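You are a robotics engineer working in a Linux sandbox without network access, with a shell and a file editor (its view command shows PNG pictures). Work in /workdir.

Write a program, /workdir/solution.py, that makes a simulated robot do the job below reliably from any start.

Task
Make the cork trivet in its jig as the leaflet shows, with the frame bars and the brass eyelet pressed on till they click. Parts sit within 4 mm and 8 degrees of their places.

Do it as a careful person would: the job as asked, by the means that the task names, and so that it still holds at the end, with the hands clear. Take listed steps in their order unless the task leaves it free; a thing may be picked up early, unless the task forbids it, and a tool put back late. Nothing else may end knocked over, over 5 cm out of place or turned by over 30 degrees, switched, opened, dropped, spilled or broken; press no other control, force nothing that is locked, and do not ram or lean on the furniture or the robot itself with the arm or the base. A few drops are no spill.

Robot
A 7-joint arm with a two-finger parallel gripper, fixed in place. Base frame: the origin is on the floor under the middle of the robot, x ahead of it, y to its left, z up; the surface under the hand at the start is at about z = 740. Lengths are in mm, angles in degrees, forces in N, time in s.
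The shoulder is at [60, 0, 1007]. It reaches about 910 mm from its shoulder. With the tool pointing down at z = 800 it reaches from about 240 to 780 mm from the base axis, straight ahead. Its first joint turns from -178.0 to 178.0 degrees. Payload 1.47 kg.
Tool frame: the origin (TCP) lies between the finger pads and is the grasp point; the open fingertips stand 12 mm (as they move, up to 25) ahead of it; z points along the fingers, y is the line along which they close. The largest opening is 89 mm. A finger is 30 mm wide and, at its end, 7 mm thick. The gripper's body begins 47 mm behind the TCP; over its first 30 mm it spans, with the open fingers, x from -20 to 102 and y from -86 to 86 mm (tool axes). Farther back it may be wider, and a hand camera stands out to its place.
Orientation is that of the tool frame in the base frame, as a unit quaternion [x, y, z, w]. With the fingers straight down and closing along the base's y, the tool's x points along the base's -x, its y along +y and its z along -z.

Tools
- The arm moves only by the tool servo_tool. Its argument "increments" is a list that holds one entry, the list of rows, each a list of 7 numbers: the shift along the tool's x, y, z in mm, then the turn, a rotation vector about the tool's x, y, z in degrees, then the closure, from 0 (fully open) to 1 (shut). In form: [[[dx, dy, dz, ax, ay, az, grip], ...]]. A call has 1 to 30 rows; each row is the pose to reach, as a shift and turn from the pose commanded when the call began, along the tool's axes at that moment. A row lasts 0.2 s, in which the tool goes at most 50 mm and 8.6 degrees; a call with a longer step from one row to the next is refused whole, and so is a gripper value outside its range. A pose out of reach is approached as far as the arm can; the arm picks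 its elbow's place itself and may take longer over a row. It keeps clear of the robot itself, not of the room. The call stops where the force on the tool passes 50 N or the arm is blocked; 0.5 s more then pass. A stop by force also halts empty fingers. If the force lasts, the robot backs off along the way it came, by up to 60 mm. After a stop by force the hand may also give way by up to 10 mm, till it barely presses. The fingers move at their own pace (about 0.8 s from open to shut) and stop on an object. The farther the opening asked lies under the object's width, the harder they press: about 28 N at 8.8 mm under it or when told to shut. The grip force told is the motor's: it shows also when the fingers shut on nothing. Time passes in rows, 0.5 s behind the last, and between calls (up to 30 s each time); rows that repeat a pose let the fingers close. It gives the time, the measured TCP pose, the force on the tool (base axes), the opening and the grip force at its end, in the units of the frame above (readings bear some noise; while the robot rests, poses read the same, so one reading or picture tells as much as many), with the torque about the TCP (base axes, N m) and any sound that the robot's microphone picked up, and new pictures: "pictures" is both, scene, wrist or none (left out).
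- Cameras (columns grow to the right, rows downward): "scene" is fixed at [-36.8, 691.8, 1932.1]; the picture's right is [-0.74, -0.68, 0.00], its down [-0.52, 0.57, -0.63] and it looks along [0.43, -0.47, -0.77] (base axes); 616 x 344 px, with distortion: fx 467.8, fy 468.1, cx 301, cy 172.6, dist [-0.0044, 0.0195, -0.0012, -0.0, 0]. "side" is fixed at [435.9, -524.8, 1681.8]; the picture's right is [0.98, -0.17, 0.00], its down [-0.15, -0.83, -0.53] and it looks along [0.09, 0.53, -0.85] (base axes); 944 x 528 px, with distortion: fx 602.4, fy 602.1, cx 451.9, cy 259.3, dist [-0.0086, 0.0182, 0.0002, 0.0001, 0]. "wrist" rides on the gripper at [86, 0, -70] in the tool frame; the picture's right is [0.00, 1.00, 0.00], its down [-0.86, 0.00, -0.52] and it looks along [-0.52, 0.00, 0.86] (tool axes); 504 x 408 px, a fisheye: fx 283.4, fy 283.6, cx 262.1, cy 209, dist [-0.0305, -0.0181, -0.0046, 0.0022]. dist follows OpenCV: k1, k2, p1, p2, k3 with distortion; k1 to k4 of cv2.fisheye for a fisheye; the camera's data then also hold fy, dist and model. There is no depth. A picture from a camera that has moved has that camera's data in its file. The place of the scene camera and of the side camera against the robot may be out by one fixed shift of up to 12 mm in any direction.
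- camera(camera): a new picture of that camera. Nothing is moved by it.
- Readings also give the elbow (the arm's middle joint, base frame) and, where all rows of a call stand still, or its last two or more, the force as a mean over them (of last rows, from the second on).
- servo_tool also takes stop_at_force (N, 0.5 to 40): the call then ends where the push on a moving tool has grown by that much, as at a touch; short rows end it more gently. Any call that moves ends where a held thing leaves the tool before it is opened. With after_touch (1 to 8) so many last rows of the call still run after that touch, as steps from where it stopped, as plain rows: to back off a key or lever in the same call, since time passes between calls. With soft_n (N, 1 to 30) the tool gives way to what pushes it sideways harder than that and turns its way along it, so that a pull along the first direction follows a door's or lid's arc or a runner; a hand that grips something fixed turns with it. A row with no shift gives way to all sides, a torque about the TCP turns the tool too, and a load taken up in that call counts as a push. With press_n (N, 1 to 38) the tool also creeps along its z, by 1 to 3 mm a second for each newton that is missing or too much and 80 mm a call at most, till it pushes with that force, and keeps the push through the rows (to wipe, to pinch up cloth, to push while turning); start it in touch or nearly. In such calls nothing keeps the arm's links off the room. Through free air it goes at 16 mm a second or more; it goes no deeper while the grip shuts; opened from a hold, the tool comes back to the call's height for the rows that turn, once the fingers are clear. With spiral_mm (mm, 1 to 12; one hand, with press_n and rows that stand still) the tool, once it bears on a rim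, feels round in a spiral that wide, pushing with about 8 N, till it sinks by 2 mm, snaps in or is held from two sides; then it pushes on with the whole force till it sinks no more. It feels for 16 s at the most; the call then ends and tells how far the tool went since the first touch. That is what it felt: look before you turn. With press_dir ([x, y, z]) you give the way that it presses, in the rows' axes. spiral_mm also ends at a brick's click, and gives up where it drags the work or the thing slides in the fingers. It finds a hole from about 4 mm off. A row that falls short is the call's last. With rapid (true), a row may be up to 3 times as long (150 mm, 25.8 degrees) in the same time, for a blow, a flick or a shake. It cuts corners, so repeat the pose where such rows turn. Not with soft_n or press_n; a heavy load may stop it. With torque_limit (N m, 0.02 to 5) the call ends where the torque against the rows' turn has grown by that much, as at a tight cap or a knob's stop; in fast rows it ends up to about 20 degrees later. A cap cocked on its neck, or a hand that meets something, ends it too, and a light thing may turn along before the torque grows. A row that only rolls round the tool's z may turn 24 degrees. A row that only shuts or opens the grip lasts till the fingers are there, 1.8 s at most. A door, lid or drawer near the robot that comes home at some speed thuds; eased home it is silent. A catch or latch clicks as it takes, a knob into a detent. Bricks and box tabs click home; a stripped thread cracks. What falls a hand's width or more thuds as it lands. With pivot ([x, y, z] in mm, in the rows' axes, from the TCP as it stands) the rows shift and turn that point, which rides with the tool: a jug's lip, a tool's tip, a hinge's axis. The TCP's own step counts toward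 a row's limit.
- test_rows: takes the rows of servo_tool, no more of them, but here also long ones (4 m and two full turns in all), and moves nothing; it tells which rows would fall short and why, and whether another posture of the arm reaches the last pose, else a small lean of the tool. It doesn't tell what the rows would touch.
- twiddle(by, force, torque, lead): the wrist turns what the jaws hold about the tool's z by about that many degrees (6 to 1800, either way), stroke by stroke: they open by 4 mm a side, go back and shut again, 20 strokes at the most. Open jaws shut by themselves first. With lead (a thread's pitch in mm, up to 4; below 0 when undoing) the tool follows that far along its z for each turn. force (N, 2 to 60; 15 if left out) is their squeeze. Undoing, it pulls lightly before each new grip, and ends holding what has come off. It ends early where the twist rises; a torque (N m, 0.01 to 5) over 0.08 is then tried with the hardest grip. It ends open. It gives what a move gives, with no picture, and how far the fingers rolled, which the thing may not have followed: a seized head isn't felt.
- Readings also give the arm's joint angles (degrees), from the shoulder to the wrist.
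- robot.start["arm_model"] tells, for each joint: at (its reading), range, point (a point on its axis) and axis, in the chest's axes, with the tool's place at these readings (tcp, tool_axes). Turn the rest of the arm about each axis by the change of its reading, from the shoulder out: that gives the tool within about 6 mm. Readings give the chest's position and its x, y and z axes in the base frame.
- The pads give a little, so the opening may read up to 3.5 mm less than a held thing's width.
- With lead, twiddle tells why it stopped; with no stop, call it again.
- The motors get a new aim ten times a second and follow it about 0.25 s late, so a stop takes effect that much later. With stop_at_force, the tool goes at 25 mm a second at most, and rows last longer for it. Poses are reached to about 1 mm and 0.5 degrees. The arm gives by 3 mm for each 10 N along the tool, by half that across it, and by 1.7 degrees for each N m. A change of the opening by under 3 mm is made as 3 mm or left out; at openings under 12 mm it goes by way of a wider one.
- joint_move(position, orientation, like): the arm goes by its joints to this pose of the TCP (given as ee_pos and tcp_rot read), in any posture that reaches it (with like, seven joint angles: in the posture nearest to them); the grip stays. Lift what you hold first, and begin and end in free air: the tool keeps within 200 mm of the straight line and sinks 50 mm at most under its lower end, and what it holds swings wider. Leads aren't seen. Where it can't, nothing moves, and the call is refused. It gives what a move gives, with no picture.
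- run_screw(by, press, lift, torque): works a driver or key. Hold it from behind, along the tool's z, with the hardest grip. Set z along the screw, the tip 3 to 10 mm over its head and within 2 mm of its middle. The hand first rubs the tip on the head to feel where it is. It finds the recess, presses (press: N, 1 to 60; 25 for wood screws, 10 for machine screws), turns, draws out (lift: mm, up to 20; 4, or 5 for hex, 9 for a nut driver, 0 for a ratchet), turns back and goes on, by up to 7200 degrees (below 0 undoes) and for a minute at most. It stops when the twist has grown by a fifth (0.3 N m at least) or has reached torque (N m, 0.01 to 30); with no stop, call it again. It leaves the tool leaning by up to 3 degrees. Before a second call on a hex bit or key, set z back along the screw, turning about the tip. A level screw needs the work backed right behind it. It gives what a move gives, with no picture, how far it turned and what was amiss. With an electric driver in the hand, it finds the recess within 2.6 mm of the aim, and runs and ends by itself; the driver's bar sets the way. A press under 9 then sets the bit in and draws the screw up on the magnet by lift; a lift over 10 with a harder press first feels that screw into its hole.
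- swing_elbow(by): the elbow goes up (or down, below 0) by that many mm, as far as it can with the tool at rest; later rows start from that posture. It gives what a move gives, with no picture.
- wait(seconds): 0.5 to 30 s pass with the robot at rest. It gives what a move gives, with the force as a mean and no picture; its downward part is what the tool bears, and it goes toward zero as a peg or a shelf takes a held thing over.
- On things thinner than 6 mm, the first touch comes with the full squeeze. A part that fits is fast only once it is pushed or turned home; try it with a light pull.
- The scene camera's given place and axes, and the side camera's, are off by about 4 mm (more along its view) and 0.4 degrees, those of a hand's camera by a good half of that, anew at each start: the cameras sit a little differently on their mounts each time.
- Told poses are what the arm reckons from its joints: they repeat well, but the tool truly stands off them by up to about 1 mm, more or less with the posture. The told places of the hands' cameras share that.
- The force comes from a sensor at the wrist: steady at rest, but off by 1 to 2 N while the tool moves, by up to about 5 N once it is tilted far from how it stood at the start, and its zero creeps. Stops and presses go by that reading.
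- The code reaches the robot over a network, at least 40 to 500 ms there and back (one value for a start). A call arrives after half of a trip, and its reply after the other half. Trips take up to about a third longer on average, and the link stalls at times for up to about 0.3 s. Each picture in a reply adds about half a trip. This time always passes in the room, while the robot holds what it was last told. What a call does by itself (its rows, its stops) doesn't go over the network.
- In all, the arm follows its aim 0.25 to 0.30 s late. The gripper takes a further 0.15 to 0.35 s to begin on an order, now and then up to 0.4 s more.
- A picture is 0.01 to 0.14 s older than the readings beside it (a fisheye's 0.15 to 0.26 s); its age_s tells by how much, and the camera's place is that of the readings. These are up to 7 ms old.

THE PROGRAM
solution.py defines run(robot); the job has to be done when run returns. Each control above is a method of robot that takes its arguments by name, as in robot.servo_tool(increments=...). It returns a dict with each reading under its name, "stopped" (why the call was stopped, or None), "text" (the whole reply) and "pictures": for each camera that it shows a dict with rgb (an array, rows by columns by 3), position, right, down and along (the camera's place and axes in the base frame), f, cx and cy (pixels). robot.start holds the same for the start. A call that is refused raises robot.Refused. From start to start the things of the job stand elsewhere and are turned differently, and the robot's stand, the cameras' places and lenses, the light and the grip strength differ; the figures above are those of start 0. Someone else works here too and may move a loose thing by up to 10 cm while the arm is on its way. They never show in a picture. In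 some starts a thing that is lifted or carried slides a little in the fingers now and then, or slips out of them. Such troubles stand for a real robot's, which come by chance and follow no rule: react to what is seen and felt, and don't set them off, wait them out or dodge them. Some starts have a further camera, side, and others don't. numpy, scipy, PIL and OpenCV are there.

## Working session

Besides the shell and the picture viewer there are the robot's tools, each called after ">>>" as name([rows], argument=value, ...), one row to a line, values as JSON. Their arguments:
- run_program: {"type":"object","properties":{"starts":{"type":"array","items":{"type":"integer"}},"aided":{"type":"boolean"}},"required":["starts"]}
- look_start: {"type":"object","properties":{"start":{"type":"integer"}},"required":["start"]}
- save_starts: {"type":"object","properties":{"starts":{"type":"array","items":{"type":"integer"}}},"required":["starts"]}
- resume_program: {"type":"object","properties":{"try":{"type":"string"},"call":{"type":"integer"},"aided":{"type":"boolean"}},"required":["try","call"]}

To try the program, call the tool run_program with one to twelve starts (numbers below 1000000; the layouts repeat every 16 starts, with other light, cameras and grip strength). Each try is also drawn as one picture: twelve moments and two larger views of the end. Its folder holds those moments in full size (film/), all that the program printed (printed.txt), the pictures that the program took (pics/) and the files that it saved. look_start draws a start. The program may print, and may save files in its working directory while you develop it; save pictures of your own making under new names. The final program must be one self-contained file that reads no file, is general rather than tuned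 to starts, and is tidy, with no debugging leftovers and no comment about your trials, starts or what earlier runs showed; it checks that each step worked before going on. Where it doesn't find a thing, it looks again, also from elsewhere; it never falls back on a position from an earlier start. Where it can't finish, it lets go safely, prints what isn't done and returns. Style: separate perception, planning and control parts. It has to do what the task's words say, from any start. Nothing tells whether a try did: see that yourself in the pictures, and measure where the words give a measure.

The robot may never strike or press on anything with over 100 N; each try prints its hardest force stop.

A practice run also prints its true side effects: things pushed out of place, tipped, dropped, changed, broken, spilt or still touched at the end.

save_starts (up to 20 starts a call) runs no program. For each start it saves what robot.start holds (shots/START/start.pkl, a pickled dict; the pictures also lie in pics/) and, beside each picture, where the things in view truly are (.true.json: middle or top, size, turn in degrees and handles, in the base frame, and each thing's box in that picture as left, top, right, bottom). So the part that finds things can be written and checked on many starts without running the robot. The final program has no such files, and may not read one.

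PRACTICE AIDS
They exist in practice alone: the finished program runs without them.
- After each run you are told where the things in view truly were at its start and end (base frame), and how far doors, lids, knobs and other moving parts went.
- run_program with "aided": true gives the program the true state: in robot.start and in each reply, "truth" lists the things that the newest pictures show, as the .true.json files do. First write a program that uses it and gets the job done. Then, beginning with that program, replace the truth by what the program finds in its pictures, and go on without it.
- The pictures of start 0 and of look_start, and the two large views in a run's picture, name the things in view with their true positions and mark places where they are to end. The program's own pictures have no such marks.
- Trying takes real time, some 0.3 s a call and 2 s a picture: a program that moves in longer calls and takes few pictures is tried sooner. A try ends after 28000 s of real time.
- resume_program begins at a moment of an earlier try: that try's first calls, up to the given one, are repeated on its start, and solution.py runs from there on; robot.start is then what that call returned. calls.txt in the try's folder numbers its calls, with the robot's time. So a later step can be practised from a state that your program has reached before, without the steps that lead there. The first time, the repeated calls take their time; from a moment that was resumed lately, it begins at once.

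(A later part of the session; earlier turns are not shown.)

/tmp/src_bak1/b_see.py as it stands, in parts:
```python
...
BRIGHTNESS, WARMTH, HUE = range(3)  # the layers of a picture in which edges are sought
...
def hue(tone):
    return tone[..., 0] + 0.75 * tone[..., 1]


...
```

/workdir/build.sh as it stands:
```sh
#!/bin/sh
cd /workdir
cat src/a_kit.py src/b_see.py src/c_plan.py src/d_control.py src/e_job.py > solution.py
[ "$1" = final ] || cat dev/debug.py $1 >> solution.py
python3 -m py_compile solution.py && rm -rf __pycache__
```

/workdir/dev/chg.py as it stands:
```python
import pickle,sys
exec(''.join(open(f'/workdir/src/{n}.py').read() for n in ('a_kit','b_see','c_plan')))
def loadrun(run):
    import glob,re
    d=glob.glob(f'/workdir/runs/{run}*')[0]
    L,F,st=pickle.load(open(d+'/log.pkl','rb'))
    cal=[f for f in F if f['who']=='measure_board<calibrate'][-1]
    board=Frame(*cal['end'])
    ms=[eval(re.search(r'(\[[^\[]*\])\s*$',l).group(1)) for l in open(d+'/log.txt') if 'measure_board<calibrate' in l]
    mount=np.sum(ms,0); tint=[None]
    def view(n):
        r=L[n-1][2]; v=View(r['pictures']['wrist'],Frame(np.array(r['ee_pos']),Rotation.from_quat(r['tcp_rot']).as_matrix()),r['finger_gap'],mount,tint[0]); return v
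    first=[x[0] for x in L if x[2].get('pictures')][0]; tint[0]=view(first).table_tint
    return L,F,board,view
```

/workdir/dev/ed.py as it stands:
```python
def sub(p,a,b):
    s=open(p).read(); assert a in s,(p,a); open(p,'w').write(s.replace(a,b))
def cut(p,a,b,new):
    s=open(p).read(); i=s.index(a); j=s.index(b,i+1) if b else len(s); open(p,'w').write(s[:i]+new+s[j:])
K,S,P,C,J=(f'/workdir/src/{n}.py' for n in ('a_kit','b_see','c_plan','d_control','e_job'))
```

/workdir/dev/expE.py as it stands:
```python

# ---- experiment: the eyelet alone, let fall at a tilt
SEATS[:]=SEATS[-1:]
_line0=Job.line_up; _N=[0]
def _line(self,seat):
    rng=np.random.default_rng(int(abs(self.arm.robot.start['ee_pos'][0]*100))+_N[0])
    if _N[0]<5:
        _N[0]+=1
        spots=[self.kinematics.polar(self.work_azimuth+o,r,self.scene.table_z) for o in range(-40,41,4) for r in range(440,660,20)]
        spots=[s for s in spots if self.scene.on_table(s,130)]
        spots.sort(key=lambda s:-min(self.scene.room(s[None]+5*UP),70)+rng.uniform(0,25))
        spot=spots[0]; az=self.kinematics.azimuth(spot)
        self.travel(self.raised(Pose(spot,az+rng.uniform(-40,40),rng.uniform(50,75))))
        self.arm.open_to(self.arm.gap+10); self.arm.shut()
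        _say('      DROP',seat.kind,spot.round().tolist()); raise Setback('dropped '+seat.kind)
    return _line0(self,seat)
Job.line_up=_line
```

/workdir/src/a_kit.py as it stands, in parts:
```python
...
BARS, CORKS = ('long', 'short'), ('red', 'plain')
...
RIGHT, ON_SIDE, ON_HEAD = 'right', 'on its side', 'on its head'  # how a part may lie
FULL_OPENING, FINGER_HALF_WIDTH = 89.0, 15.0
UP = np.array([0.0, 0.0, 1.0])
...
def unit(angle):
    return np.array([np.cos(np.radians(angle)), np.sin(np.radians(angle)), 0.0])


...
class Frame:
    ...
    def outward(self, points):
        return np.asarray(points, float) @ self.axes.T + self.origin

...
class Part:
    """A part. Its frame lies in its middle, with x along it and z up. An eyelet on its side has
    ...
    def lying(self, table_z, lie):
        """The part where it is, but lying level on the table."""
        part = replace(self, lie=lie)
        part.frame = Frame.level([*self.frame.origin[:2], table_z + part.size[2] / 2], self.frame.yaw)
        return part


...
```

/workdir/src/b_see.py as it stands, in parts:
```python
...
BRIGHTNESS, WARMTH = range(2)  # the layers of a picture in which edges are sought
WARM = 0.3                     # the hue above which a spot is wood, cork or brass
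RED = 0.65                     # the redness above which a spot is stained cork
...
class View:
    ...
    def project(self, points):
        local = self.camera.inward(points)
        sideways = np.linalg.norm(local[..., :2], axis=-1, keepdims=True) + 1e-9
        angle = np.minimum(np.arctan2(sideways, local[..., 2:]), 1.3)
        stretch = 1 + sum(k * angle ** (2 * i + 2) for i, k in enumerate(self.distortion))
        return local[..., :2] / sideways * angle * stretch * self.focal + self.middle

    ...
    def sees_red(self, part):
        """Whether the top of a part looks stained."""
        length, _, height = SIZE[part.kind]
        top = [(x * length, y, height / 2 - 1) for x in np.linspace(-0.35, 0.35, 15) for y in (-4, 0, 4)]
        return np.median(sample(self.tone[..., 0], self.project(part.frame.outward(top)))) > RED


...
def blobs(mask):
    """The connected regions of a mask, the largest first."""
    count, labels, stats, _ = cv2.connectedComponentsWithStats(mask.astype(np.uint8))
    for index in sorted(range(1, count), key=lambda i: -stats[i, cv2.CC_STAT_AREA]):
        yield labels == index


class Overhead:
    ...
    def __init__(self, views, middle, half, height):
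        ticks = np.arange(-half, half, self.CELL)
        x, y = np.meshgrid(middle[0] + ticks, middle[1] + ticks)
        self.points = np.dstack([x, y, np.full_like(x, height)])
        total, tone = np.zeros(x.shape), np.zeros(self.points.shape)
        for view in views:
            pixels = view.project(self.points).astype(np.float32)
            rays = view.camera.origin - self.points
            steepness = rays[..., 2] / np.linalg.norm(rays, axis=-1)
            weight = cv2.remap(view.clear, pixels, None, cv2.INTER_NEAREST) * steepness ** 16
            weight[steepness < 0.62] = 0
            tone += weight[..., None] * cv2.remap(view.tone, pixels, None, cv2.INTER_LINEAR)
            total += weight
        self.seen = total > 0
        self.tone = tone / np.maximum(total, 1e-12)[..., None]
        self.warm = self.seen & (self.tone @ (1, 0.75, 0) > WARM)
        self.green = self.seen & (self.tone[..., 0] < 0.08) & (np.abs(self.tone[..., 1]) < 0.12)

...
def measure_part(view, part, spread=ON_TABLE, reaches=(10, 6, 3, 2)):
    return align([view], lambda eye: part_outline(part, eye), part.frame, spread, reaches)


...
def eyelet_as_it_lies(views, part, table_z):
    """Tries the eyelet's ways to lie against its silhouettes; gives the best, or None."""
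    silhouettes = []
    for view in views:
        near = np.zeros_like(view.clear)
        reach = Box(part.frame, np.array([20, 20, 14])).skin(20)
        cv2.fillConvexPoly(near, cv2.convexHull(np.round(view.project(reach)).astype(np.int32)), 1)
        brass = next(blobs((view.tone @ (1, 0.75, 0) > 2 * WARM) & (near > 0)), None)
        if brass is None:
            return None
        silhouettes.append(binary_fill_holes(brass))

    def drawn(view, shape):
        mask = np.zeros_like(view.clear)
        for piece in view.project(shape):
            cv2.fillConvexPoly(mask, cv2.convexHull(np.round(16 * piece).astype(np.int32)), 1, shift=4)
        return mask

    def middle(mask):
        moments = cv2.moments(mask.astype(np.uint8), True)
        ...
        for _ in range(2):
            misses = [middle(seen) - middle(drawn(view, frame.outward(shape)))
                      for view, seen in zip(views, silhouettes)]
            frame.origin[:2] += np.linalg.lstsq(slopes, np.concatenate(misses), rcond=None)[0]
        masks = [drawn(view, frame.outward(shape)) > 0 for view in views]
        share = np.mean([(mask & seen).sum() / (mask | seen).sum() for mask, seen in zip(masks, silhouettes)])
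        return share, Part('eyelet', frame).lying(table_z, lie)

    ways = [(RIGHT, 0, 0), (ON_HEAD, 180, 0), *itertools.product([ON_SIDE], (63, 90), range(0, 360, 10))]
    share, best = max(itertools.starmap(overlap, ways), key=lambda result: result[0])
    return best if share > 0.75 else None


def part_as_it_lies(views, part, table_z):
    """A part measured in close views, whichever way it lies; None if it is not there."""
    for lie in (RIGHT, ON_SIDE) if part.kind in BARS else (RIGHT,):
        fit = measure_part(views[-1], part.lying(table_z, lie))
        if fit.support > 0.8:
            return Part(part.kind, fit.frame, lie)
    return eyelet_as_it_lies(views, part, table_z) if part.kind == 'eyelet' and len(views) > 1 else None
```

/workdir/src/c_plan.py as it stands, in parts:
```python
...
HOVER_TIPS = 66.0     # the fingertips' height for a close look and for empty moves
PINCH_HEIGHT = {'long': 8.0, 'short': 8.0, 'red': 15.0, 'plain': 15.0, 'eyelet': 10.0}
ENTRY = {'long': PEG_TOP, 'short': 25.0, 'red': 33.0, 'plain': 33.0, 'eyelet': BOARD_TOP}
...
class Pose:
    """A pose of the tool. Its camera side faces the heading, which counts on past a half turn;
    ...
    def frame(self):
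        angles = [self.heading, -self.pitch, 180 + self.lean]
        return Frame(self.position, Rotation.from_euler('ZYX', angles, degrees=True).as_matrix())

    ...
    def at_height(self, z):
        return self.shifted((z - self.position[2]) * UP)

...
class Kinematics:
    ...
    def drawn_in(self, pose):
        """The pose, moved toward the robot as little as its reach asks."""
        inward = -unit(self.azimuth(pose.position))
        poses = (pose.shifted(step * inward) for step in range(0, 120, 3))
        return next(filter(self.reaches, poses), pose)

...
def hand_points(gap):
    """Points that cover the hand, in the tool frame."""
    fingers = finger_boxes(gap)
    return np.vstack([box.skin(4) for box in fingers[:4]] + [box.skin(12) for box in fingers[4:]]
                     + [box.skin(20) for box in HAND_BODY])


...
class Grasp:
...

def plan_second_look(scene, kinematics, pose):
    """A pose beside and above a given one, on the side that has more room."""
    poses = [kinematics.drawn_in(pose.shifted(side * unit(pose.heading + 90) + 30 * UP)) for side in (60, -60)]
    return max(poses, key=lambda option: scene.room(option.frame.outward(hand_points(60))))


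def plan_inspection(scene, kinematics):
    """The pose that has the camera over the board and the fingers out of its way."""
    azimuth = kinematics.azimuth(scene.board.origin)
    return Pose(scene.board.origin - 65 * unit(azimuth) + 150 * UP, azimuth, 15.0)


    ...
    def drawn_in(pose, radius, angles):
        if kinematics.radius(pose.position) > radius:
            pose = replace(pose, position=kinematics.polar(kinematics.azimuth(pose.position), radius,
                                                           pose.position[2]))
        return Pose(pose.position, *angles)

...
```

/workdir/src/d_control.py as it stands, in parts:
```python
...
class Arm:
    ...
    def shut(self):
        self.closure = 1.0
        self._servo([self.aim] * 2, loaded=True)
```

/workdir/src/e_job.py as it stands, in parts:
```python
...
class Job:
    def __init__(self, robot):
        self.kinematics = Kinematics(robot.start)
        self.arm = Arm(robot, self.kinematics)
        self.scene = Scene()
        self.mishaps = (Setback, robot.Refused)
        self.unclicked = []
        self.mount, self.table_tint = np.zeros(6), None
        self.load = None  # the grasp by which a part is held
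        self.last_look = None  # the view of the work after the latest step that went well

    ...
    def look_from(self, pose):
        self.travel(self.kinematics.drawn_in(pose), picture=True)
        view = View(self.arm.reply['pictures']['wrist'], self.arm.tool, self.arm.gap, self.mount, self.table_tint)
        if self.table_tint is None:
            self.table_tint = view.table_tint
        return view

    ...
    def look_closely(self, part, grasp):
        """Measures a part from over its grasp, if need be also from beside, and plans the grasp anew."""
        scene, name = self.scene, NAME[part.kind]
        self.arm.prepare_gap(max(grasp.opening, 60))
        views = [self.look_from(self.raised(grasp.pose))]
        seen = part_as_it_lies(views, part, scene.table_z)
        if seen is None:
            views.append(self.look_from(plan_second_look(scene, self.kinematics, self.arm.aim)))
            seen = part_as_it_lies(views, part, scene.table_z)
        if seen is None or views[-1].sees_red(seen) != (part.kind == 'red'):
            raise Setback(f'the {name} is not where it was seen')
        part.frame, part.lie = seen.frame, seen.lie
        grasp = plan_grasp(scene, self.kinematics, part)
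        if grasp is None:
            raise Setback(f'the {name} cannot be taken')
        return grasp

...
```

View /workdir/v.png

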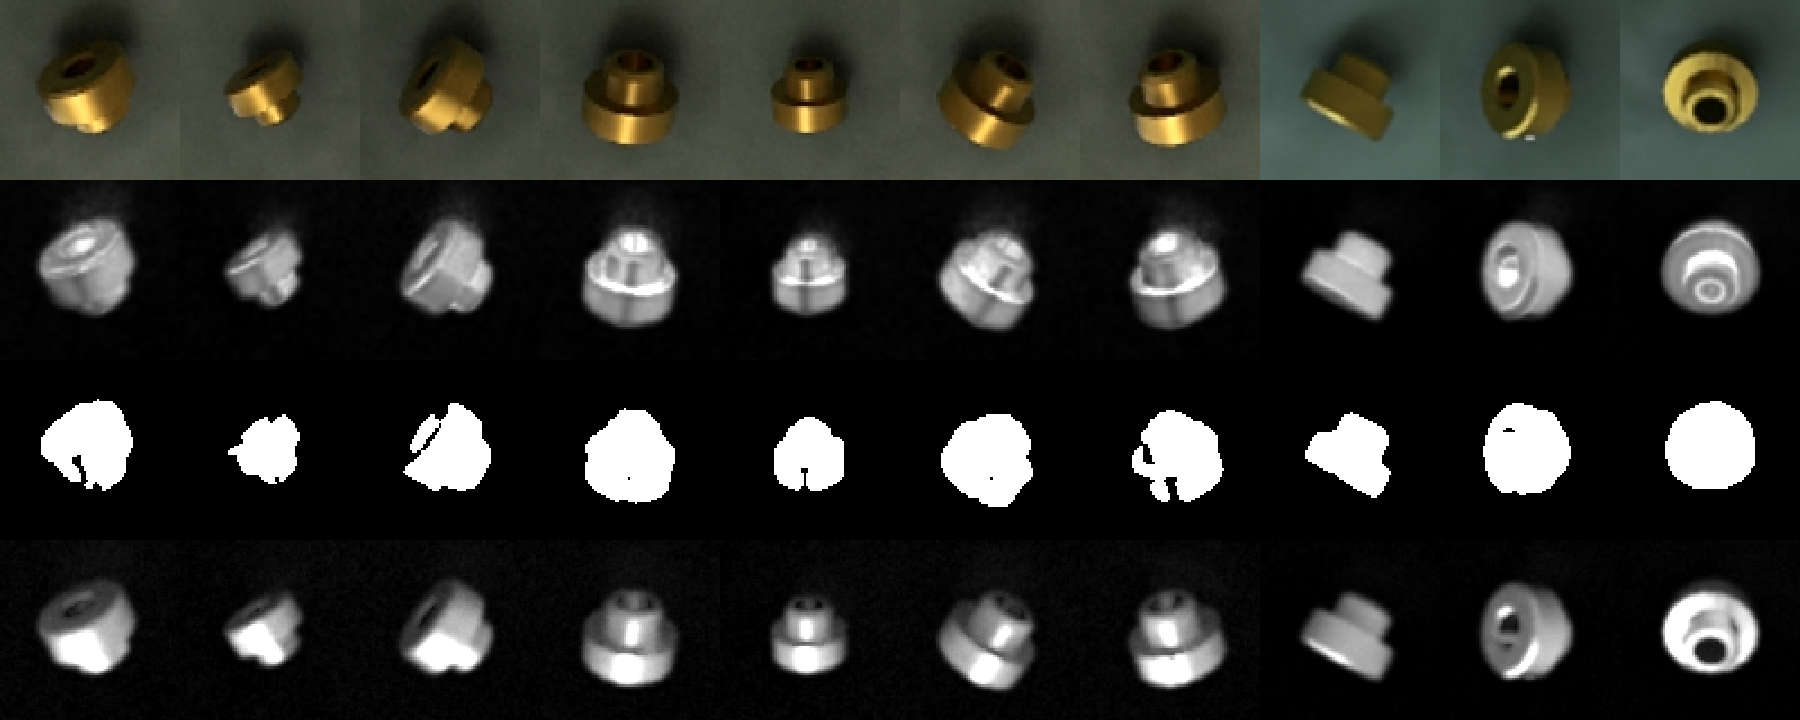

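```bash
cd /workdir && cat > /tmp/e.py <<'EOF'
exec(open('/workdir/dev/ed.py').read())
sub(S,'''        brass = next(blobs((view.tone @ (1, 0.75, 0) > 2 * WARM) & (near > 0)), None)
        if brass is None:
            return None
        silhouettes.append(binary_fill_holes(brass))
''','''        hue = view.tone @ HUE * near
        if not (hue > WARM).any():
            return None
        silhouettes.append(binary_fill_holes(next(blobs(hue > np.median(hue[hue > WARM]) / 2))))
''')
sub(S,"self.tone @ (1, 0.75, 0) > WARM","self.tone @ HUE > WARM")
sub(S,"WARM = 0.3  ","HUE = (1, 0.75, 0)             # weighs redness and yellowness into one hue\nWARM = 0.3  ")
sub(S,"(63, 90), range","(59, 90), range")
cut(S,'def part_as_it_lies',None,'''def part_as_it_lies(views, part, table_z):
    """A part measured in close views, whichever way it lies; None if it is not there."""
    for view, lie in itertools.product(views, (RIGHT, ON_SIDE) if part.kind in BARS else (RIGHT,)):
        fit = measure_part(view, part.lying(table_z, lie))
        seen = Part(part.kind, fit.frame, lie)
        if fit.support > 0.8 and view.sees_red(seen) == (part.kind == 'red'):
            return seen
    return eyelet_as_it_lies(views, part, table_z) if part.kind == 'eyelet' and len(views) > 1 else None
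''')
cut(P,'def plan_second_look','def plan_inspection','''def plan_further_looks(scene, kinematics, part):
    """Two poses: with the camera straight over a part, and to one side of it."""
    azimuth, spot = kinematics.azimuth(part.frame.origin), part.frame.origin

    def look(twist, aside):
        heading = azimuth + twist
        pose = Pose(spot - CAMERA_AHEAD * unit(heading) + aside * unit(heading + 90), heading, LOOK_PITCH)
        return kinematics.drawn_in(pose.at_height(scene.table_z + HOVER_TIPS + 25))

    def room(pose):
        return min(scene.room(pose.frame.outward(hand_points(FULL_OPENING))), 5)

    return [max(itertools.starmap(look, itertools.product((0, 45, -45, 90, -90), sides)), key=room)
            for sides in ([0], (90, -90))]


''')
sub(P,"return Pose(scene.board.origin - 65 * unit(azimuth) + 150 * UP, azimuth, 15.0)","return Pose(scene.board.origin - CAMERA_AHEAD * unit(azimuth) + 150 * UP, azimuth, LOOK_PITCH)")
sub(P,"PINCH_HEIGHT = ","LOOK_PITCH = 15.0     # at this pitch the camera stands\nCAMERA_AHEAD = 65.0   # so far ahead of the fingers\nPINCH_HEIGHT = ")
sub(J,'''            views.append(self.look_from(plan_second_look(scene, self.kinematics, self.arm.aim)))
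            seen = part_as_it_lies(views, part, scene.table_z)
        if seen is None or views[-1].sees_red(seen) != (part.kind == 'red'):
''','''            views += [self.look_from(pose) for pose in plan_further_looks(scene, self.kinematics, part)]
            seen = part_as_it_lies(views, part, scene.table_z)
        if seen is None:
''')
EOF
python3 /tmp/e.py && ./build.sh dev/expE.py
```

```text
(no output)
```

>>> run_program(starts=[2,20], aided=true)

```text
start 2: the program ran to its end; ended at 854 s after 282 calls; force stops 0; side effects: none; picture: runs/016_start2/film.png
truly, at the start (base frame, mm): red stained cork middle [517.0, -214.0, 752.0], turned -83.0 degrees; red stained cork middle [621.0, -316.0, 752.0], turned -108.0 degrees; red stained cork middle [688.0, -319.0, 752.0], turned -83.0 degrees; red stained cork middle [748.0, -234.0, 752.0], turned -75.0 degrees; plain cork middle [563.0, -382.0, 752.0], turned -83.0 degrees; plain cork middle [486.0, -142.0, 752.0], turned -80.0 degrees; plain cork middle [621.0, -236.0, 752.0], turned -83.0 degrees; plain cork middle [757.0, -327.0, 752.0], turned -92.0 degrees; long frame bar middle [596.0, 108.0, 748.0], turned -7.0 degrees; short frame bar middle [728.0, 232.0, 748.0], turned 73.0 degrees; long frame bar middle [462.0, 377.0, 748.0], turned 25.0 degrees; short frame bar middle [471.0, -1.0, 748.0], turned -34.0 degrees; brass eyelet middle [453.0, 225.0, 748.0], turned 80.0 degrees; trivet board middle [636.0, -46.0, 751.0], turned -88.0 degrees
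truly, at the end (base frame, mm): red stained cork middle [517.0, -214.0, 752.0], turned -83.0 degrees; red stained cork middle [621.0, -316.0, 752.0], turned -108.0 degrees; red stained cork middle [688.0, -319.0, 752.0], turned -83.0 degrees; red stained cork middle [748.0, -234.0, 752.0], turned -75.0 degrees; plain cork middle [563.0, -382.0, 752.0], turned -83.0 degrees; plain cork middle [486.0, -142.0, 752.0], turned -80.0 degrees; plain cork middle [621.0, -236.0, 752.0], turned -83.0 degrees; plain cork middle [757.0, -327.0, 752.0], turned -92.0 degrees; long frame bar middle [596.0, 108.0, 748.0], turned -7.0 degrees; short frame bar middle [728.0, 232.0, 748.0], turned 73.0 degrees; long frame bar middle [462.0, 377.0, 748.0], turned 25.0 degrees; short frame bar middle [471.0, -1.0, 748.0], turned -34.0 degrees; brass eyelet middle [466.0, -300.0, 748.0], turned 177.0 degrees
setback 30 dropped eyelet
setback 73 dropped eyelet
setback 89 the eyelet is not between the fingers
setback 105 the eyelet is not between the fingers
setback 121 the eyelet is not between the fingers
setback 137 the eyelet is not between the fingers
setback 153 the eyelet is not between the fingers
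setback 169 the eyelet is not between the fingers
setback 185 the eyelet is not between the fingers
setback 201 the eyelet is not between the fingers
setback 217 the eyelet is not between the fingers
setback 263 dropped eyelet
setback 279 dropped eyelet
Stopped: dropped eyelet.
Not fitted: eyelet.

start 20: the program ran to its end; ended at 685 s after 246 calls; force stops 0; side effects: none; picture: runs/016_start20/film.png
truly, at the start (base frame, mm): red stained cork middle [421.0, -236.0, 752.0], turned -88.0 degrees; red stained cork middle [456.0, -397.0, 752.0], turned -85.0 degrees; red stained cork middle [579.0, -415.0, 752.0], turned -131.0 degrees; red stained cork middle [750.0, -315.0, 752.0], turned -82.0 degrees; plain cork middle [475.0, -295.0, 752.0], turned -109.0 degrees; plain cork middle [565.0, -341.0, 752.0], turned -93.0 degrees; plain cork middle [650.0, -321.0, 752.0], turned -102.0 degrees; plain cork middle [781.0, -454.0, 752.0], turned -142.0 degrees; long frame bar middle [772.0, 155.0, 748.0], turned -100.0 degrees; short frame bar middle [665.0, -22.0, 748.0], turned -108.0 degrees; long frame bar middle [513.0, -155.0, 748.0], turned -107.0 degrees; short frame bar middle [517.0, 125.0, 748.0], turned 0.0 degrees; brass eyelet middle [545.0, -46.0, 748.0], turned 176.0 degrees; trivet board middle [666.0, -165.0, 751.0], turned -102.0 degrees
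truly, at the end (base frame, mm): 
setback 30 dropped eyelet
setback 47 the eyelet is not between the fingers
setback 64 the eyelet is not between the fingers
setback 81 the eyelet is not between the fingers
setback 98 the eyelet is not between the fingers
setback 125 the eyelet is not between the fingers
setback 142 the eyelet is not between the fingers
setback 159 the eyelet is not between the fingers
setback 175 the eyelet is not between the fingers
setback 192 the eyelet is not between the fingers
setback 209 the eyelet is not between the fingers
setback 226 the eyelet is not between the fingers
setback 243 the eyelet is not between the fingers
Stopped: the eyelet is not between the fingers.
Not fitted: eyelet.
```

```bash
cd /workdir && for r in 016_start2/ 016_start20; do grep -E 'LIES|shut<grip|feel_down<pick|open_to<set_down' runs/$r/log.txt | sed 's/[ ]\+/ /g; s/, /,/g; s/J \[[^]]*\]//' | cut -c1-140 | head -22; echo; done
```

```text
 26 t 77.1 feel_down<pick<take [453.4,225.4,775.2] [27.2,-0.1,-0.2] F [-0.3,0.0,-0.4] g 42.9  
 27 t 78.8 shut<grip<pick [453.1,225.2,774.9] [27.2,-0.1,-0.2] F [-0.4,-0.1,-0.3] g 23.9  
 LIES ('on its side',[476.7,196.4,751.7],170) [([472.0,197.0,751.0],-101.0,90)]
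 44 t 129.9 feel_down<pick<take [476.5,195.7,772.6] [-10.0,-0.1,0.1] F [0.0,-0.3,-0.5] g 42.9  
 45 t 131.6 shut<grip<pick [476.4,196.0,772.7] [-10.0,-0.1,-0.0] F [-0.3,-0.4,-0.1] g 23.9  
 49 t 144.9 open_to<set_down<take [476.4,195.8,771.7] [-170.0,-0.1,0.0] F [-0.6,-0.3,0.0] g 38.0  
 LIES ('on its side',[476.8,196.3,751.7],10) [([481.0,197.0,751.0],99.0,90)]
 56 t 167.5 feel_down<pick<take [468.4,194.6,768.7] [10.5,58.1,-0.2] F [1.4,0.2,-0.3] g 42.9  
 57 t 169.2 shut<grip<pick [468.6,194.4,769.0] [10.2,58.1,-0.1] F [1.1,0.4,-0.1] g 23.9  
 60 t 178.2 open_to<set_down<take [489.7,202.2,768.7] [25.2,-18.0,0.1] F [-0.4,-0.4,-0.4] g 38.8  
 69 t 211.3 feel_down<pick<take [479.3,197.9,774.9] [29.3,-0.1,0.0] F [0.0,-0.3,0.2] g 42.9  
 70 t 213.1 shut<grip<pick [479.3,197.9,775.1] [29.3,-0.1,0.0] F [-0.1,-0.2,0.1] g 23.9  
 87 t 264.4 feel_down<pick<take [525.2,165.4,774.6] [13.8,-0.0,0.0] F [0.0,-0.1,0.1] g 42.9  
 88 t 266.1 shut<grip<pick [525.1,165.4,774.6] [13.8,-0.0,0.0] F [-0.1,-0.2,0.0] g 14.8  
103 t 310.5 feel_down<pick<take [525.7,164.5,774.6] [28.0,0.2,0.2] F [0.1,0.0,0.2] g 42.9  
104 t 312.4 shut<grip<pick [525.7,164.5,774.6] [28.0,0.1,0.3] F [0.1,-0.1,0.4] g 14.8  
119 t 355.4 feel_down<pick<take [525.9,164.9,774.8] [0.2,-0.0,0.0] F [-0.2,0.2,0.3] g 42.9  
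120 t 357.1 shut<grip<pick [525.9,164.8,775.0] [0.2,-0.0,0.0] F [-0.2,0.1,0.2] g 14.8  
135 t 402.0 feel_down<pick<take [525.8,164.3,774.6] [45.2,0.1,0.2] F [-0.2,0.6,0.3] g 42.9  
136 t 403.9 shut<grip<pick [526.0,164.4,774.7] [45.2,0.1,0.2] F [-0.2,0.6,0.1] g 14.8  
151 t 449.6 feel_down<pick<take [525.4,163.8,774.1] [-14.8,0.0,-0.2] F [-0.2,0.4,0.3] g 42.9  
152 t 451.5 shut<grip<pick [525.6,164.0,774.5] [-14.8,0.1,-0.2] F [-0.3,0.1,0.2] g 14.8  

 26 t 73.3 feel_down<pick<take [546.5,-46.3,775.7] [-12.1,-0.0,0.1] F [0.1,0.0,0.0] g 42.9  
 27 t 74.9 shut<grip<pick [546.4,-46.2,775.6] [-12.1,-0.0,0.1] F [0.1,-0.2,0.0] g 23.7  
 45 t 131.6 feel_down<pick<take [743.8,340.8,773.8] [19.5,10.1,-0.1] F [0.3,0.0,-0.2] g 42.3  
 46 t 133.2 shut<grip<pick [744.3,341.0,776.3] [19.6,10.3,-0.2] F [0.2,0.0,2.2] g 14.7  
 62 t 178.3 feel_down<pick<take [743.6,340.1,773.6] [25.6,10.1,-0.1] F [0.4,0.1,-0.2] g 42.9  
 63 t 179.9 shut<grip<pick [744.7,340.6,776.6] [25.6,10.4,0.1] F [0.7,0.1,3.4] g 14.7  
 79 t 225.0 feel_down<pick<take [744.9,341.8,773.6] [25.8,15.1,0.1] F [0.8,0.1,-0.1] g 42.9  
 80 t 226.6 shut<grip<pick [745.8,341.9,777.0] [25.9,15.2,0.2] F [1.0,0.1,3.9] g 14.7  
 96 t 272.6 feel_down<pick<take [746.0,342.7,773.3] [19.0,15.0,0.0] F [0.5,0.0,0.0] g 42.9  
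 97 t 274.2 shut<grip<pick [746.8,342.9,776.8] [19.0,15.3,0.1] F [0.0,-0.8,3.4] g 14.7  
113 t 323.0 feel_down<pick<take [748.7,343.9,773.0] [25.9,20.0,0.0] F [1.0,-0.1,0.3] g 42.3  
114 t 324.6 shut<grip<pick [748.8,343.9,773.5] [25.9,20.0,0.0] F [1.2,-0.6,0.2] g 24.0  
117 t 331.7 open_to<set_down<take [666.6,301.8,772.4] [26.2,19.9,0.3] F [1.0,-0.1,0.0] g 38.4  
123 t 344.8 feel_down<pick<take [670.7,302.0,775.9] [23.8,-0.1,0.1] F [0.2,-0.1,0.1] g 42.3  
124 t 346.4 shut<grip<pick [670.6,302.0,775.8] [23.8,-0.1,0.1] F [0.3,-0.1,0.2] g 14.7  
140 t 391.9 feel_down<pick<take [669.7,302.1,775.1] [29.1,0.2,-0.2] F [0.2,0.0,0.2] g 42.9  
141 t 393.5 shut<grip<pick [669.7,302.1,775.0] [29.1,0.2,-0.1] F [0.4,0.0,0.2] g 14.7  
157 t 439.0 feel_down<pick<take [670.6,302.2,774.6] [14.3,-0.1,0.1] F [0.4,0.2,-0.1] g 42.9  
158 t 440.6 shut<grip<pick [670.5,302.0,775.6] [14.3,-0.1,0.1] F [0.4,0.2,-0.1] g 14.7  
173 t 485.6 feel_down<pick<take [669.9,301.9,775.0] [33.4,-0.0,-0.1] F [0.5,0.1,0.4] g 42.3  
174 t 487.2 shut<grip<pick [669.8,301.9,775.4] [33.4,-0.0,-0.1] F [0.3,0.2,0.3] g 14.7  
190 t 533.1 feel_down<pick<take [670.5,301.5,775.5] [43.6,0.3,0.0] F [0.4,0.4,0.1] g 42.9  
```

```bash
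cd /workdir && cat > /tmp/e.py <<'EOF'
exec(open('/workdir/dev/ed.py').read())
cut(S,'def part_as_it_lies',None,'''def part_as_it_lies(views, part, table_z):
    """A part measured in close views, whichever way it lies; None if it is not there."""
    if part.kind == 'eyelet' and len(views) > 1:
        return eyelet_as_it_lies(views, part, table_z)
    for view, lie in itertools.product(views, (RIGHT, ON_SIDE) if part.kind in BARS else (RIGHT,)):
        fit = measure_part(view, part.lying(table_z, lie))
        seen = Part(part.kind, fit.frame, lie)
        if fit.support > 0.8 and view.sees_red(seen) == (part.kind == 'red'):
            return seen
    return None
''')
sub(J,'''        if seen is None:
            views +=''','''        if seen is None or (part.kind == 'eyelet' and self.eyelet_handled):
            views +=''')
sub(J,'''        arm.shut()
        if not grasp.width - slack''','''        self.eyelet_handled |= grasp.held.kind == 'eyelet'
        arm.shut()
        if not grasp.width - slack''')
sub(J,'''        self.last_look = None  #''','''        self.eyelet_handled = False  # from then on it may lie on its head, which one view does not tell
        self.last_look = None  #''')
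EOF
python3 /tmp/e.py && echo "MOST_SETBACKS=20" >> dev/expE.py && ./build.sh dev/expE.py
```

```text
(no output)
```

>>> run_program(starts=[2,20,22], aided=true)

```text
start 2: the program ran to its end; ended at 752 s after 250 calls; force stops 0; side effects: none; picture: runs/017_start2/film.png
truly, at the start (base frame, mm): red stained cork middle [517.0, -214.0, 752.0], turned -83.0 degrees; red stained cork middle [621.0, -316.0, 752.0], turned -108.0 degrees; red stained cork middle [688.0, -319.0, 752.0], turned -83.0 degrees; red stained cork middle [748.0, -234.0, 752.0], turned -75.0 degrees; plain cork middle [563.0, -382.0, 752.0], turned -83.0 degrees; plain cork middle [486.0, -142.0, 752.0], turned -80.0 degrees; plain cork middle [621.0, -236.0, 752.0], turned -83.0 degrees; plain cork middle [757.0, -327.0, 752.0], turned -92.0 degrees; long frame bar middle [596.0, 108.0, 748.0], turned -7.0 degrees; short frame bar middle [728.0, 232.0, 748.0], turned 73.0 degrees; long frame bar middle [462.0, 377.0, 748.0], turned 25.0 degrees; short frame bar middle [471.0, -1.0, 748.0], turned -34.0 degrees; brass eyelet middle [453.0, 225.0, 748.0], turned 80.0 degrees; trivet board middle [636.0, -46.0, 751.0], turned -88.0 degrees
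truly, at the end (base frame, mm): red stained cork middle [517.0, -214.0, 752.0], turned -83.0 degrees; red stained cork middle [621.0, -316.0, 752.0], turned -108.0 degrees; red stained cork middle [688.0, -319.0, 752.0], turned -83.0 degrees; red stained cork middle [748.0, -234.0, 752.0], turned -75.0 degrees; plain cork middle [563.0, -382.0, 752.0], turned -83.0 degrees; plain cork middle [486.0, -142.0, 752.0], turned -80.0 degrees; plain cork middle [621.0, -236.0, 752.0], turned -83.0 degrees; plain cork middle [757.0, -327.0, 752.0], turned -92.0 degrees; long frame bar middle [596.0, 108.0, 748.0], turned -7.0 degrees; short frame bar middle [728.0, 232.0, 748.0], turned 73.0 degrees; long frame bar middle [462.0, 377.0, 748.0], turned 25.0 degrees; short frame bar middle [471.0, -1.0, 748.0], turned -34.0 degrees; brass eyelet middle [639.0, -123.0, 750.0], turned 119.0 degrees; trivet board middle [637.0, -47.0, 751.0], turned -89.0 degrees
setback 30 dropped eyelet
setback 78 dropped eyelet
setback 111 dropped eyelet
setback 144 dropped eyelet
setback 189 dropped eyelet
The trivet is made.

start 20: the program ran to its end; ended at 963 s after 337 calls; force stops 0; side effects: none; picture: runs/017_start20/film.png
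truly, at the start (base frame, mm): red stained cork middle [421.0, -236.0, 752.0], turned -88.0 degrees; red stained cork middle [456.0, -397.0, 752.0], turned -85.0 degrees; red stained cork middle [579.0, -415.0, 752.0], turned -131.0 degrees; red stained cork middle [750.0, -315.0, 752.0], turned -82.0 degrees; plain cork middle [475.0, -295.0, 752.0], turned -109.0 degrees; plain cork middle [565.0, -341.0, 752.0], turned -93.0 degrees; plain cork middle [650.0, -321.0, 752.0], turned -102.0 degrees; plain cork middle [781.0, -454.0, 752.0], turned -142.0 degrees; long frame bar middle [772.0, 155.0, 748.0], turned -100.0 degrees; short frame bar middle [665.0, -22.0, 748.0], turned -108.0 degrees; long frame bar middle [513.0, -155.0, 748.0], turned -107.0 degrees; short frame bar middle [517.0, 125.0, 748.0], turned 0.0 degrees; brass eyelet middle [545.0, -46.0, 748.0], turned 176.0 degrees; trivet board middle [666.0, -165.0, 751.0], turned -102.0 degrees
truly, at the end (base frame, mm): red stained cork middle [421.0, -236.0, 752.0], turned -88.0 degrees; red stained cork middle [456.0, -397.0, 752.0], turned -85.0 degrees; red stained cork middle [579.0, -415.0, 752.0], turned -131.0 degrees; red stained cork middle [750.0, -315.0, 752.0], turned -82.0 degrees; plain cork middle [475.0, -295.0, 752.0], turned -109.0 degrees; plain cork middle [565.0, -341.0, 752.0], turned -93.0 degrees; plain cork middle [650.0, -321.0, 752.0], turned -102.0 degrees; plain cork middle [781.0, -454.0, 752.0], turned -142.0 degrees; long frame bar middle [772.0, 155.0, 748.0], turned -100.0 degrees; short frame bar middle [665.0, -22.0, 748.0], turned -108.0 degrees; long frame bar middle [513.0, -155.0, 748.0], turned -107.0 degrees; short frame bar middle [517.0, 125.0,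 748.0], turned 0.0 degrees; brass eyelet middle [651.0, -240.0, 750.0], turned 85.0 degrees; trivet board middle [666.0, -165.0, 751.0], turned -102.0 degrees
setback 30 dropped eyelet
setback 59 dropped eyelet
setback 103 dropped eyelet
setback 162 dropped eyelet
setback 223 dropped eyelet
setback 247 a move was cut short (None)
setback 265 a move was cut short (stopped in row 5: the held thing left the tool; the c
setback 281 a move was cut short (stopped in row 11: the held thing left the tool; the 
The trivet is made.

start 22: the program ran to its end; ended at 820 s after 273 calls; force stops 0; side effects: none; picture: runs/017_start22/film.png
truly, at the start (base frame, mm): red stained cork middle [535.0, -25.0, 752.0], turned -58.0 degrees; red stained cork middle [688.0, -171.0, 752.0], turned -54.0 degrees; red stained cork middle [759.0, -145.0, 752.0], turned -99.0 degrees; red stained cork middle [802.0, 32.0, 752.0], turned -79.0 degrees; plain cork middle [592.0, -156.0, 752.0], turned -53.0 degrees; plain cork middle [596.0, -42.0, 752.0], turned -83.0 degrees; plain cork middle [724.0, -46.0, 752.0], turned -66.0 degrees; plain cork middle [854.0, -103.0, 752.0], turned -74.0 degrees; long frame bar middle [523.0, 296.0, 748.0], turned 83.0 degrees; short frame bar middle [382.0, 457.0, 748.0], turned -21.0 degrees; long frame bar middle [766.0, 156.0, 748.0], turned -79.0 degrees; short frame bar middle [688.0, 401.0, 748.0], turned 24.0 degrees; brass eyelet middle [654.0, 334.0, 748.0], turned 101.0 degrees; trivet board middle [659.0, 125.0, 751.0], turned -77.0 degrees
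truly, at the end (base frame, mm): red stained cork middle [535.0, -25.0, 752.0], turned -58.0 degrees; red stained cork middle [688.0, -171.0, 752.0], turned -54.0 degrees; red stained cork middle [759.0, -145.0, 752.0], turned -99.0 degrees; red stained cork middle [802.0, 32.0, 752.0], turned -79.0 degrees; plain cork middle [592.0, -156.0, 752.0], turned -53.0 degrees; plain cork middle [596.0, -42.0, 752.0], turned -83.0 degrees; plain cork middle [724.0, -46.0, 752.0], turned -66.0 degrees; plain cork middle [854.0, -103.0, 752.0], turned -74.0 degrees; long frame bar middle [523.0, 296.0, 748.0], turned 83.0 degrees; short frame bar middle [382.0, 457.0, 748.0], turned -21.0 degrees; long frame bar middle [766.0, 156.0, 748.0], turned -79.0 degrees; short frame bar middle [688.0, 401.0, 748.0], turned 24.0 degrees; brass eyelet middle [677.0, 50.0, 750.0], turned 137.0 degrees; trivet board middle [659.0, 125.0, 751.0], turned -76.0 degrees
setback 31 dropped eyelet
setback 49 dropped eyelet
setback 86 the eyelet is not where it was seen
setback 104 dropped eyelet
setback 129 a move was cut short (None)
setback 163 dropped eyelet
setback 196 dropped eyelet
The trivet is made.
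```

```bash
cd /workdir && for r in 017_start20 017_start22; do grep -B7 -A5 -E 'SETBACK (a move was cut short .None|the eyelet is not wh)' runs/$r/log.txt | sed 's/[ ]\+/ /g; s/, /,/g' | cut -c1-160 ; echo; done; grep -h LIES runs/017*/log.txt | sed 's/[ ]\+/ /g; s/, /,/g'
```

```text
243 t 711.5 travel<look_from<look_closely [441.0,-534.3,830.4] [13.7,31.2,0.1] F [1.5,-0.3,-0.3] g 60.9 J [11,32,49,-97] 
244 t 715.4 travel<look_from<look_closely [439.5,-529.4,831.0] [-70.0,58.0,0.2] F [0.2,-0.9,0.1] g 60.9 J [-52,175,8,-129] PIC 
 FIT measure_part<part_as_it_lies eyelet d [-0.33,-0.18,0.0] [0.0,0.0,-7.88] sup 0.48 at [442.1,-537.2,749.4] -77.7 
245 t 718.1 travel<look_from<look_closely [404.6,-484.8,831.8] [-54.8,15.2,-0.0] F [0.7,0.2,-0.2] g 60.9 J [38,142,-56,-158] PIC 
246 t 720.2 travel<look_from<look_closely [478.4,-431.9,831.8] [-54.6,15.0,0.1] F [0.8,-0.2,0.4] g 60.9 J [37,140,-58,-148] PIC 
 LIES ('right',[442.8,-538.6,749.4],0) [([443.0,-541.0,750.0],19.0,59)]
247 t 722.2 travel<pick<take [467.6,-461.6,830.5] [-56.2,10.7,0.1] F [0.8,0.0,-0.3] g 42.9 J [38,141,-76,-162] 
 !!! SETBACK a move was cut short (None)
248 t 723.4 free_the_hand<recover<assemble [467.5,-461.7,832.4] [-56.2,10.9,0.2] F [1.1,0.2,-0.2] g 42.9 J [37,141,-76,-162] 
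249 t 726.9 travel<stand_back<recover [325.0,-299.9,1100.2] [-56.2,10.9,0.1] F [0.7,0.2,-0.2] g 42.9 J [81,157,-80,-152] 
250 t 727.8 free_the_hand<recover<assemble [325.1,-300.0,1100.1] [-56.2,10.7,0.1] F [0.8,0.2,-0.3] g 42.9 J [81,157,-80,-152] 
251 t 728.6 travel<stand_back<recover [325.3,-299.9,1101.1] [-56.2,10.9,0.1] F [0.8,-0.1,-0.3] g 42.9 J [81,157,-80,-152] 
252 t 734.1 take_posture<stand_back<recover [325.6,-299.7,1101.2] [-48.7,0.2,-0.2] F [0.6,0.6,-0.1] g 42.9 J [1,0,84,0] 

 83 t 250.0 travel<look_from<look_down [488.0,-41.7,1049.0] [-5.5,19.9,0.0] F [-0.1,0.3,0.1] g 88.8 J [-7,-4,51,3] PIC 
 PARTS [('long',766,156,100),('long',522,296,84),('short',686,400,112),('short',382,458,68),('plain',854,-102,104),('plain',722,-44,112),('red',800,32,92),('red
 84 t 255.6 travel<look_from<look_closely [432.6,238.2,817.8] [29.8,0.1,0.2] F [0.1,0.4,0.2] g 60.8 J [11,-2,37,4] PIC 
 FIT measure_part<part_as_it_lies eyelet d [0.0,0.0,0.0] [0.0,0.0,0.0] sup 0.0 at [432.4,237.6,748.3] 45.0 
 85 t 258.0 travel<look_from<look_closely [378.1,202.7,830.5] [32.7,15.0,-0.2] F [0.0,0.2,0.0] g 60.8 J [11,6,16,-4] PIC 
 86 t 260.2 travel<look_from<look_closely [329.2,278.5,830.2] [32.7,15.0,-0.1] F [0.3,0.2,0.1] g 60.8 J [24,-2,16,17] PIC 
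 LIES None [([394.0,297.0,749.0],178.0,0)]
 !!! SETBACK the eyelet is not where it was seen
 87 t 261.2 free_the_hand<recover<assemble [329.2,278.4,830.3] [32.7,15.0,-0.2] F [0.3,0.2,0.1] g 60.8 J [24,-2,16,17] 
 88 t 264.2 travel<stand_back<recover [338.3,287.4,1099.9] [32.7,15.0,-0.1] F [0.1,0.4,0.2] g 60.8 J [16,5,67,9] 
 89 t 265.4 take_posture<stand_back<recover [338.4,287.8,1099.8] [45.8,0.2,0.1] F [-0.2,0.6,0.2] g 60.8 J [2,0,84,0] 
 90 t 267.7 take_posture<stand_back<recover [446.8,100.8,1099.5] [14.7,0.0,0.2] F [0.0,0.0,0.0] g 60.8 J [0,0,84,0] 
 91 t 272.2 travel<look_from<look_down [580.6,-205.8,1049.9] [-21.4,31.1,-0.2] F [-0.1,0.2,0.2] g 88.8 J [-18,-3,33,2] PIC 
--
125 t 378.3 travel<look_from<look_closely [541.4,472.8,829.0] [113.0,31.0,0.1] F [-0.2,0.3,0.2] g 60.0 J [40,0,47,-79] 
126 t 382.2 travel<look_from<look_closely [538.3,471.9,829.2] [29.9,58.0,-0.4] F [-0.2,0.0,0.0] g 60.0 J [35,44,-50,-45] PIC 
 FIT measure_part<part_as_it_lies eyelet d [-0.52,-0.09,0.0] [0.0,0.0,1.5] sup 0.48 at [545.0,475.8,748.3] 30.8 
127 t 385.1 travel<look_from<look_closely [499.0,430.7,830.3] [44.5,15.3,-0.0] F [-0.1,0.2,0.1] g 60.0 J [55,124,-65,-154] PIC 
128 t 387.2 travel<look_from<look_closely [436.0,494.7,830.6] [44.3,15.3,-0.0] F [-0.1,0.2,0.0] g 60.0 J [55,122,-68,-146] PIC 
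 LIES ('on its side',[546.7,478.5,751.4],-100) [([549.0,478.0,750.0],-60.0,59)]
129 t 389.0 travel<pick<take [449.6,492.5,830.3] [49.0,13.3,0.1] F [-0.1,0.1,0.1] g 42.9 J [57,121,-75,-162] 
 !!! SETBACK a move was cut short (None)
130 t 389.9 free_the_hand<recover<assemble [449.4,492.7,831.4] [49.0,13.3,0.0] F [-0.1,0.1,0.1] g 42.9 J [57,122,-76,-163] 
131 t 393.5 travel<stand_back<recover [307.4,314.5,1099.3] [49.0,13.3,0.0] F [-0.1,0.3,0.2] g 42.9 J [93,152,-79,-152] 
132 t 400.4 take_posture<stand_back<recover [308.4,313.9,1099.4] [51.8,-0.2,0.1] F [-0.1,0.3,0.2] g 42.9 J [1,0,84,0] 
133 t 402.8 take_posture<stand_back<recover [446.9,101.0,1099.8] [14.4,-0.0,0.0] F [0.1,0.3,0.3] g 42.9 J [0,0,84,0] 
134 t 407.3 travel<look_from<look_down [581.0,-206.2,1049.3] [-21.5,31.0,-0.2] F [-0.1,0.3,0.1] g 88.8 J [-18,-3,33,2] PIC 

 LIES ('on its head',[475.1,198.8,748.8],0) [([475.0,199.0,748.0],-106.0,180)]
 LIES ('on its side',[463.4,186.7,752.0],40) [([466.0,189.0,750.0],-36.0,58)]
 LIES ('right',[454.2,186.4,748.8],0) [([454.0,186.0,749.0],-34.0,0)]
 LIES ('on its side',[485.0,213.2,752.0],20) [([489.0,215.0,751.0],107.0,90)]
 LIES ('right',[469.1,219.5,748.8],0) [([468.0,219.0,749.0],153.0,0)]
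 LIES ('on its head',[310.9,-283.7,748.8],0) [([311.0,-284.0,748.0],98.0,180)]
 LIES ('right',[356.5,-349.7,748.8],0) [([357.0,-350.0,749.0],7.0,0)]
 LIES ('on its side',[482.4,-335.1,752.0],130) [([480.0,-333.0,750.0],40.0,58)]
 LIES ('on its side',[487.0,-331.0,752.0],-30) [([490.0,-333.0,750.0],-143.0,58)]
 LIES ('right',[466.6,-350.1,748.8],0) [([467.0,-350.0,749.0],-168.0,0)]
 LIES ('on its head',[516.7,-329.4,748.8],0) [([517.0,-329.0,748.0],24.0,180)]
 LIES ('on its side',[507.8,-311.0,752.0],-30) [([511.0,-313.0,750.0],76.0,58)]
 LIES ('right',[499.9,-305.7,748.8],0) [([500.0,-306.0,749.0],89.0,0)]
 LIES ('right',[813.0,278.2,749.4],0) [([813.0,277.0,749.0],102.0,0)]
 LIES ('right',[697.7,237.6,749.4],0) [([698.0,237.0,749.0],107.0,0)]
 LIES ('on its side',[497.3,222.7,752.5],0) [([501.0,222.0,750.0],104.0,58)]
 LIES ('on its side',[495.0,246.0,752.5],40) [([499.0,248.0,750.0],136.0,58)]
 LIES ('right',[493.2,241.4,749.4],0) [([493.0,241.0,749.0],151.0,0)]
 LIES ('on its head',[563.8,-58.9,749.4],0) [([564.0,-59.0,748.0],138.0,180)]
 LIES ('on its side',[570.6,0.4,752.5],-140) [([568.0,-3.0,750.0],13.0,59)]
 LIES ('on its head',[561.8,-6.3,749.4],0) [([564.0,-7.0,750.0],136.0,59)]
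 LIES ('right',[538.7,-6.3,749.4],0) [([539.0,-7.0,749.0],155.0,0)]
 LIES ('on its head',[667.4,273.4,749.4],0) []
 LIES ('on its side',[634.4,254.7,752.5],0) [([638.0,254.0,750.0],-152.0,59)]
 LIES ('on its head',[631.0,246.6,749.4],0) [([633.0,247.0,750.0],-127.0,59)]
 LIES ('right',[628.9,245.2,749.4],0) [([629.0,245.0,748.0],-138.0,0)]
 LIES ('on its side',[505.7,-596.2,752.5],170) [([502.0,-596.0,750.0],-102.0,59)]
 LIES ('right',[442.8,-538.6,749.4],0) [([443.0,-541.0,750.0],19.0,59)]
 LIES ('on its side',[442.4,-537.2,752.5],-70) [([443.0,-541.0,750.0],19.0,59)]
 LIES ('on its side',[437.8,-450.8,752.5],-160) [([434.0,-453.0,750.0],-71.0,59)]
 LIES ('on its side',[433.6,-457.6,752.5],-110) [([432.0,-461.0,750.0],-24.0,59)]
 LIES ('on its side',[433.3,-470.1,752.5],-50) [([435.0,-474.0,750.0],35.0,59)]
 LIES ('right',[405.3,-485.1,749.4],0) [([405.0,-486.0,749.0],36.0,0)]
 LIES ('right',[571.6,-280.6,748.3],0) [([572.0,-281.0,749.0],-99.0,0)]
 LIES ('on its side',[415.9,221.6,751.4],-10) [([421.0,221.0,751.0],84.0,90)]
 LIES ('on its side',[432.1,235.7,751.4],40) [([436.0,238.0,751.0],126.0,90)]
 LIES None [([394.0,297.0,749.0],178.0,0)]
 LIES ('right',[393.0,296.9,748.3],0) [([394.0,297.0,749.0],178.0,0)]
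 LIES ('on its side',[544.0,469.3,751.4],-140) [([542.0,467.0,750.0],131.0,59)]
 LIES ('on its side',[546.7,478.5,751.4],-100) [([549.0,478.0,750.0],-60.0,59)]
 LIES ('on its side',[545.2,476.0,751.4],30) [([549.0,478.0,750.0],-60.0,59)]
 LIES ('right',[500.7,431.6,748.3],0) [([501.0,432.0,749.0],-46.0,0)]
 LIES ('on its head',[542.1,104.9,748.3],0) [([543.0,104.0,748.0],-169.0,180)]
 LIES ('right',[481.6,185.0,748.3],0) [([483.0,184.0,749.0],66.0,0)]
 LIES ('on its head',[534.9,539.9,748.3],0) []
 LIES ('on its side',[498.0,483.7,751.4],-120) [([497.0,481.0,750.0],-1.0,58)]
 LIES ('on its side',[507.2,484.9,751.4],40) [([511.0,487.0,750.0],150.0,58)]
 LIES ('right',[477.1,453.9,748.3],0) [([477.0,454.0,749.0],173.0,0)]
```

```bash
cd /workdir && ls -la runs/017_start20/log.pkl && grep -B3 -E "LIES \('(on its head|right)'.*, 59\)" runs/017_start20/log.txt | grep PIC | cut -c1-110; cat > dev/vey4.py <<'EOF'
exec(open('/workdir/dev/chg.py').read())
import re
cols=[]
run='017_start20'
L,F,board,view=loadrun(run)
lines=open(f'/workdir/runs/{run}/log.txt').read().split('\n')
ns=[]
for i,l in enumerate(lines):
    if re.search(r"LIES \('(on its head|right)'.*, 59\)",l):
        n=int(lines[i-1].split()[0]); ns+=[m for m in range(n-4,n+1) if L[m-1][2].get('pictures') and 'closely' in L[m-1][1]][-3:]
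for n in ns:
        r=L[n-1][2]
        t=[t for t in r.get('truth',[]) if 'eyelet' in t['name']]
        v=view(n); im=np.asarray(r['pictures']['wrist']['rgb'],np.uint8)
        c=v.project(np.array(t[0]['centre'],float)).round().astype(int)
        w=np.s_[c[1]-45:c[1]+45,c[0]-45:c[0]+45]
        hue=v.tone[w]@(1,.75,0)
        g=lambda a: np.dstack([np.clip(a*255,0,255).astype(np.uint8)]*3)
        tiles=[im[w],g(hue/1.5),g(hue>np.median(hue[hue>.3])/2)]
        cols.append(np.vstack([cv2.resize(t,(180,180),interpolation=cv2.INTER_NEAREST) for t in tiles]))
cv2.imwrite('/workdir/v.png',np.hstack(cols)[...,::-1])
EOF
python3 dev/vey4.py
```

```text
-rw-r--r-- 1 agent agent 93986787 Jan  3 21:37 runs/017_start20/log.pkl
140 t 402.8 travel<look_from<look_closely      [495.8, -4.7, 832.0] [-0.6, 15.3, -0.0] F [0.7, -0.1, 0.1] g 60
141 t 404.9 travel<look_from<look_closely      [496.2, 85.9, 831.1] [-0.6, 15.3, -0.0] F [0.8, -0.1, -0.1] g 6
199 t 575.4 travel<look_from<look_closely      [570.8, 220.9, 831.9] [23.4, 15.0, -0.2] F [1.0, -0.3, 0.1] g 6
200 t 577.4 travel<look_from<look_closely      [534.3, 303.0, 831.6] [23.4, 15.1, -0.2] F [0.5, 0.1, 0.5] g 60
245 t 718.1 travel<look_from<look_closely      [404.6, -484.8, 831.8] [-54.8, 15.2, -0.0] F [0.7, 0.2, -0.2] g
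246 t 720.2 travel<look_from<look_closely      [478.4, -431.9, 831.8] [-54.6, 15.0, 0.1] F [0.8, -0.2, 0.4] g 
```

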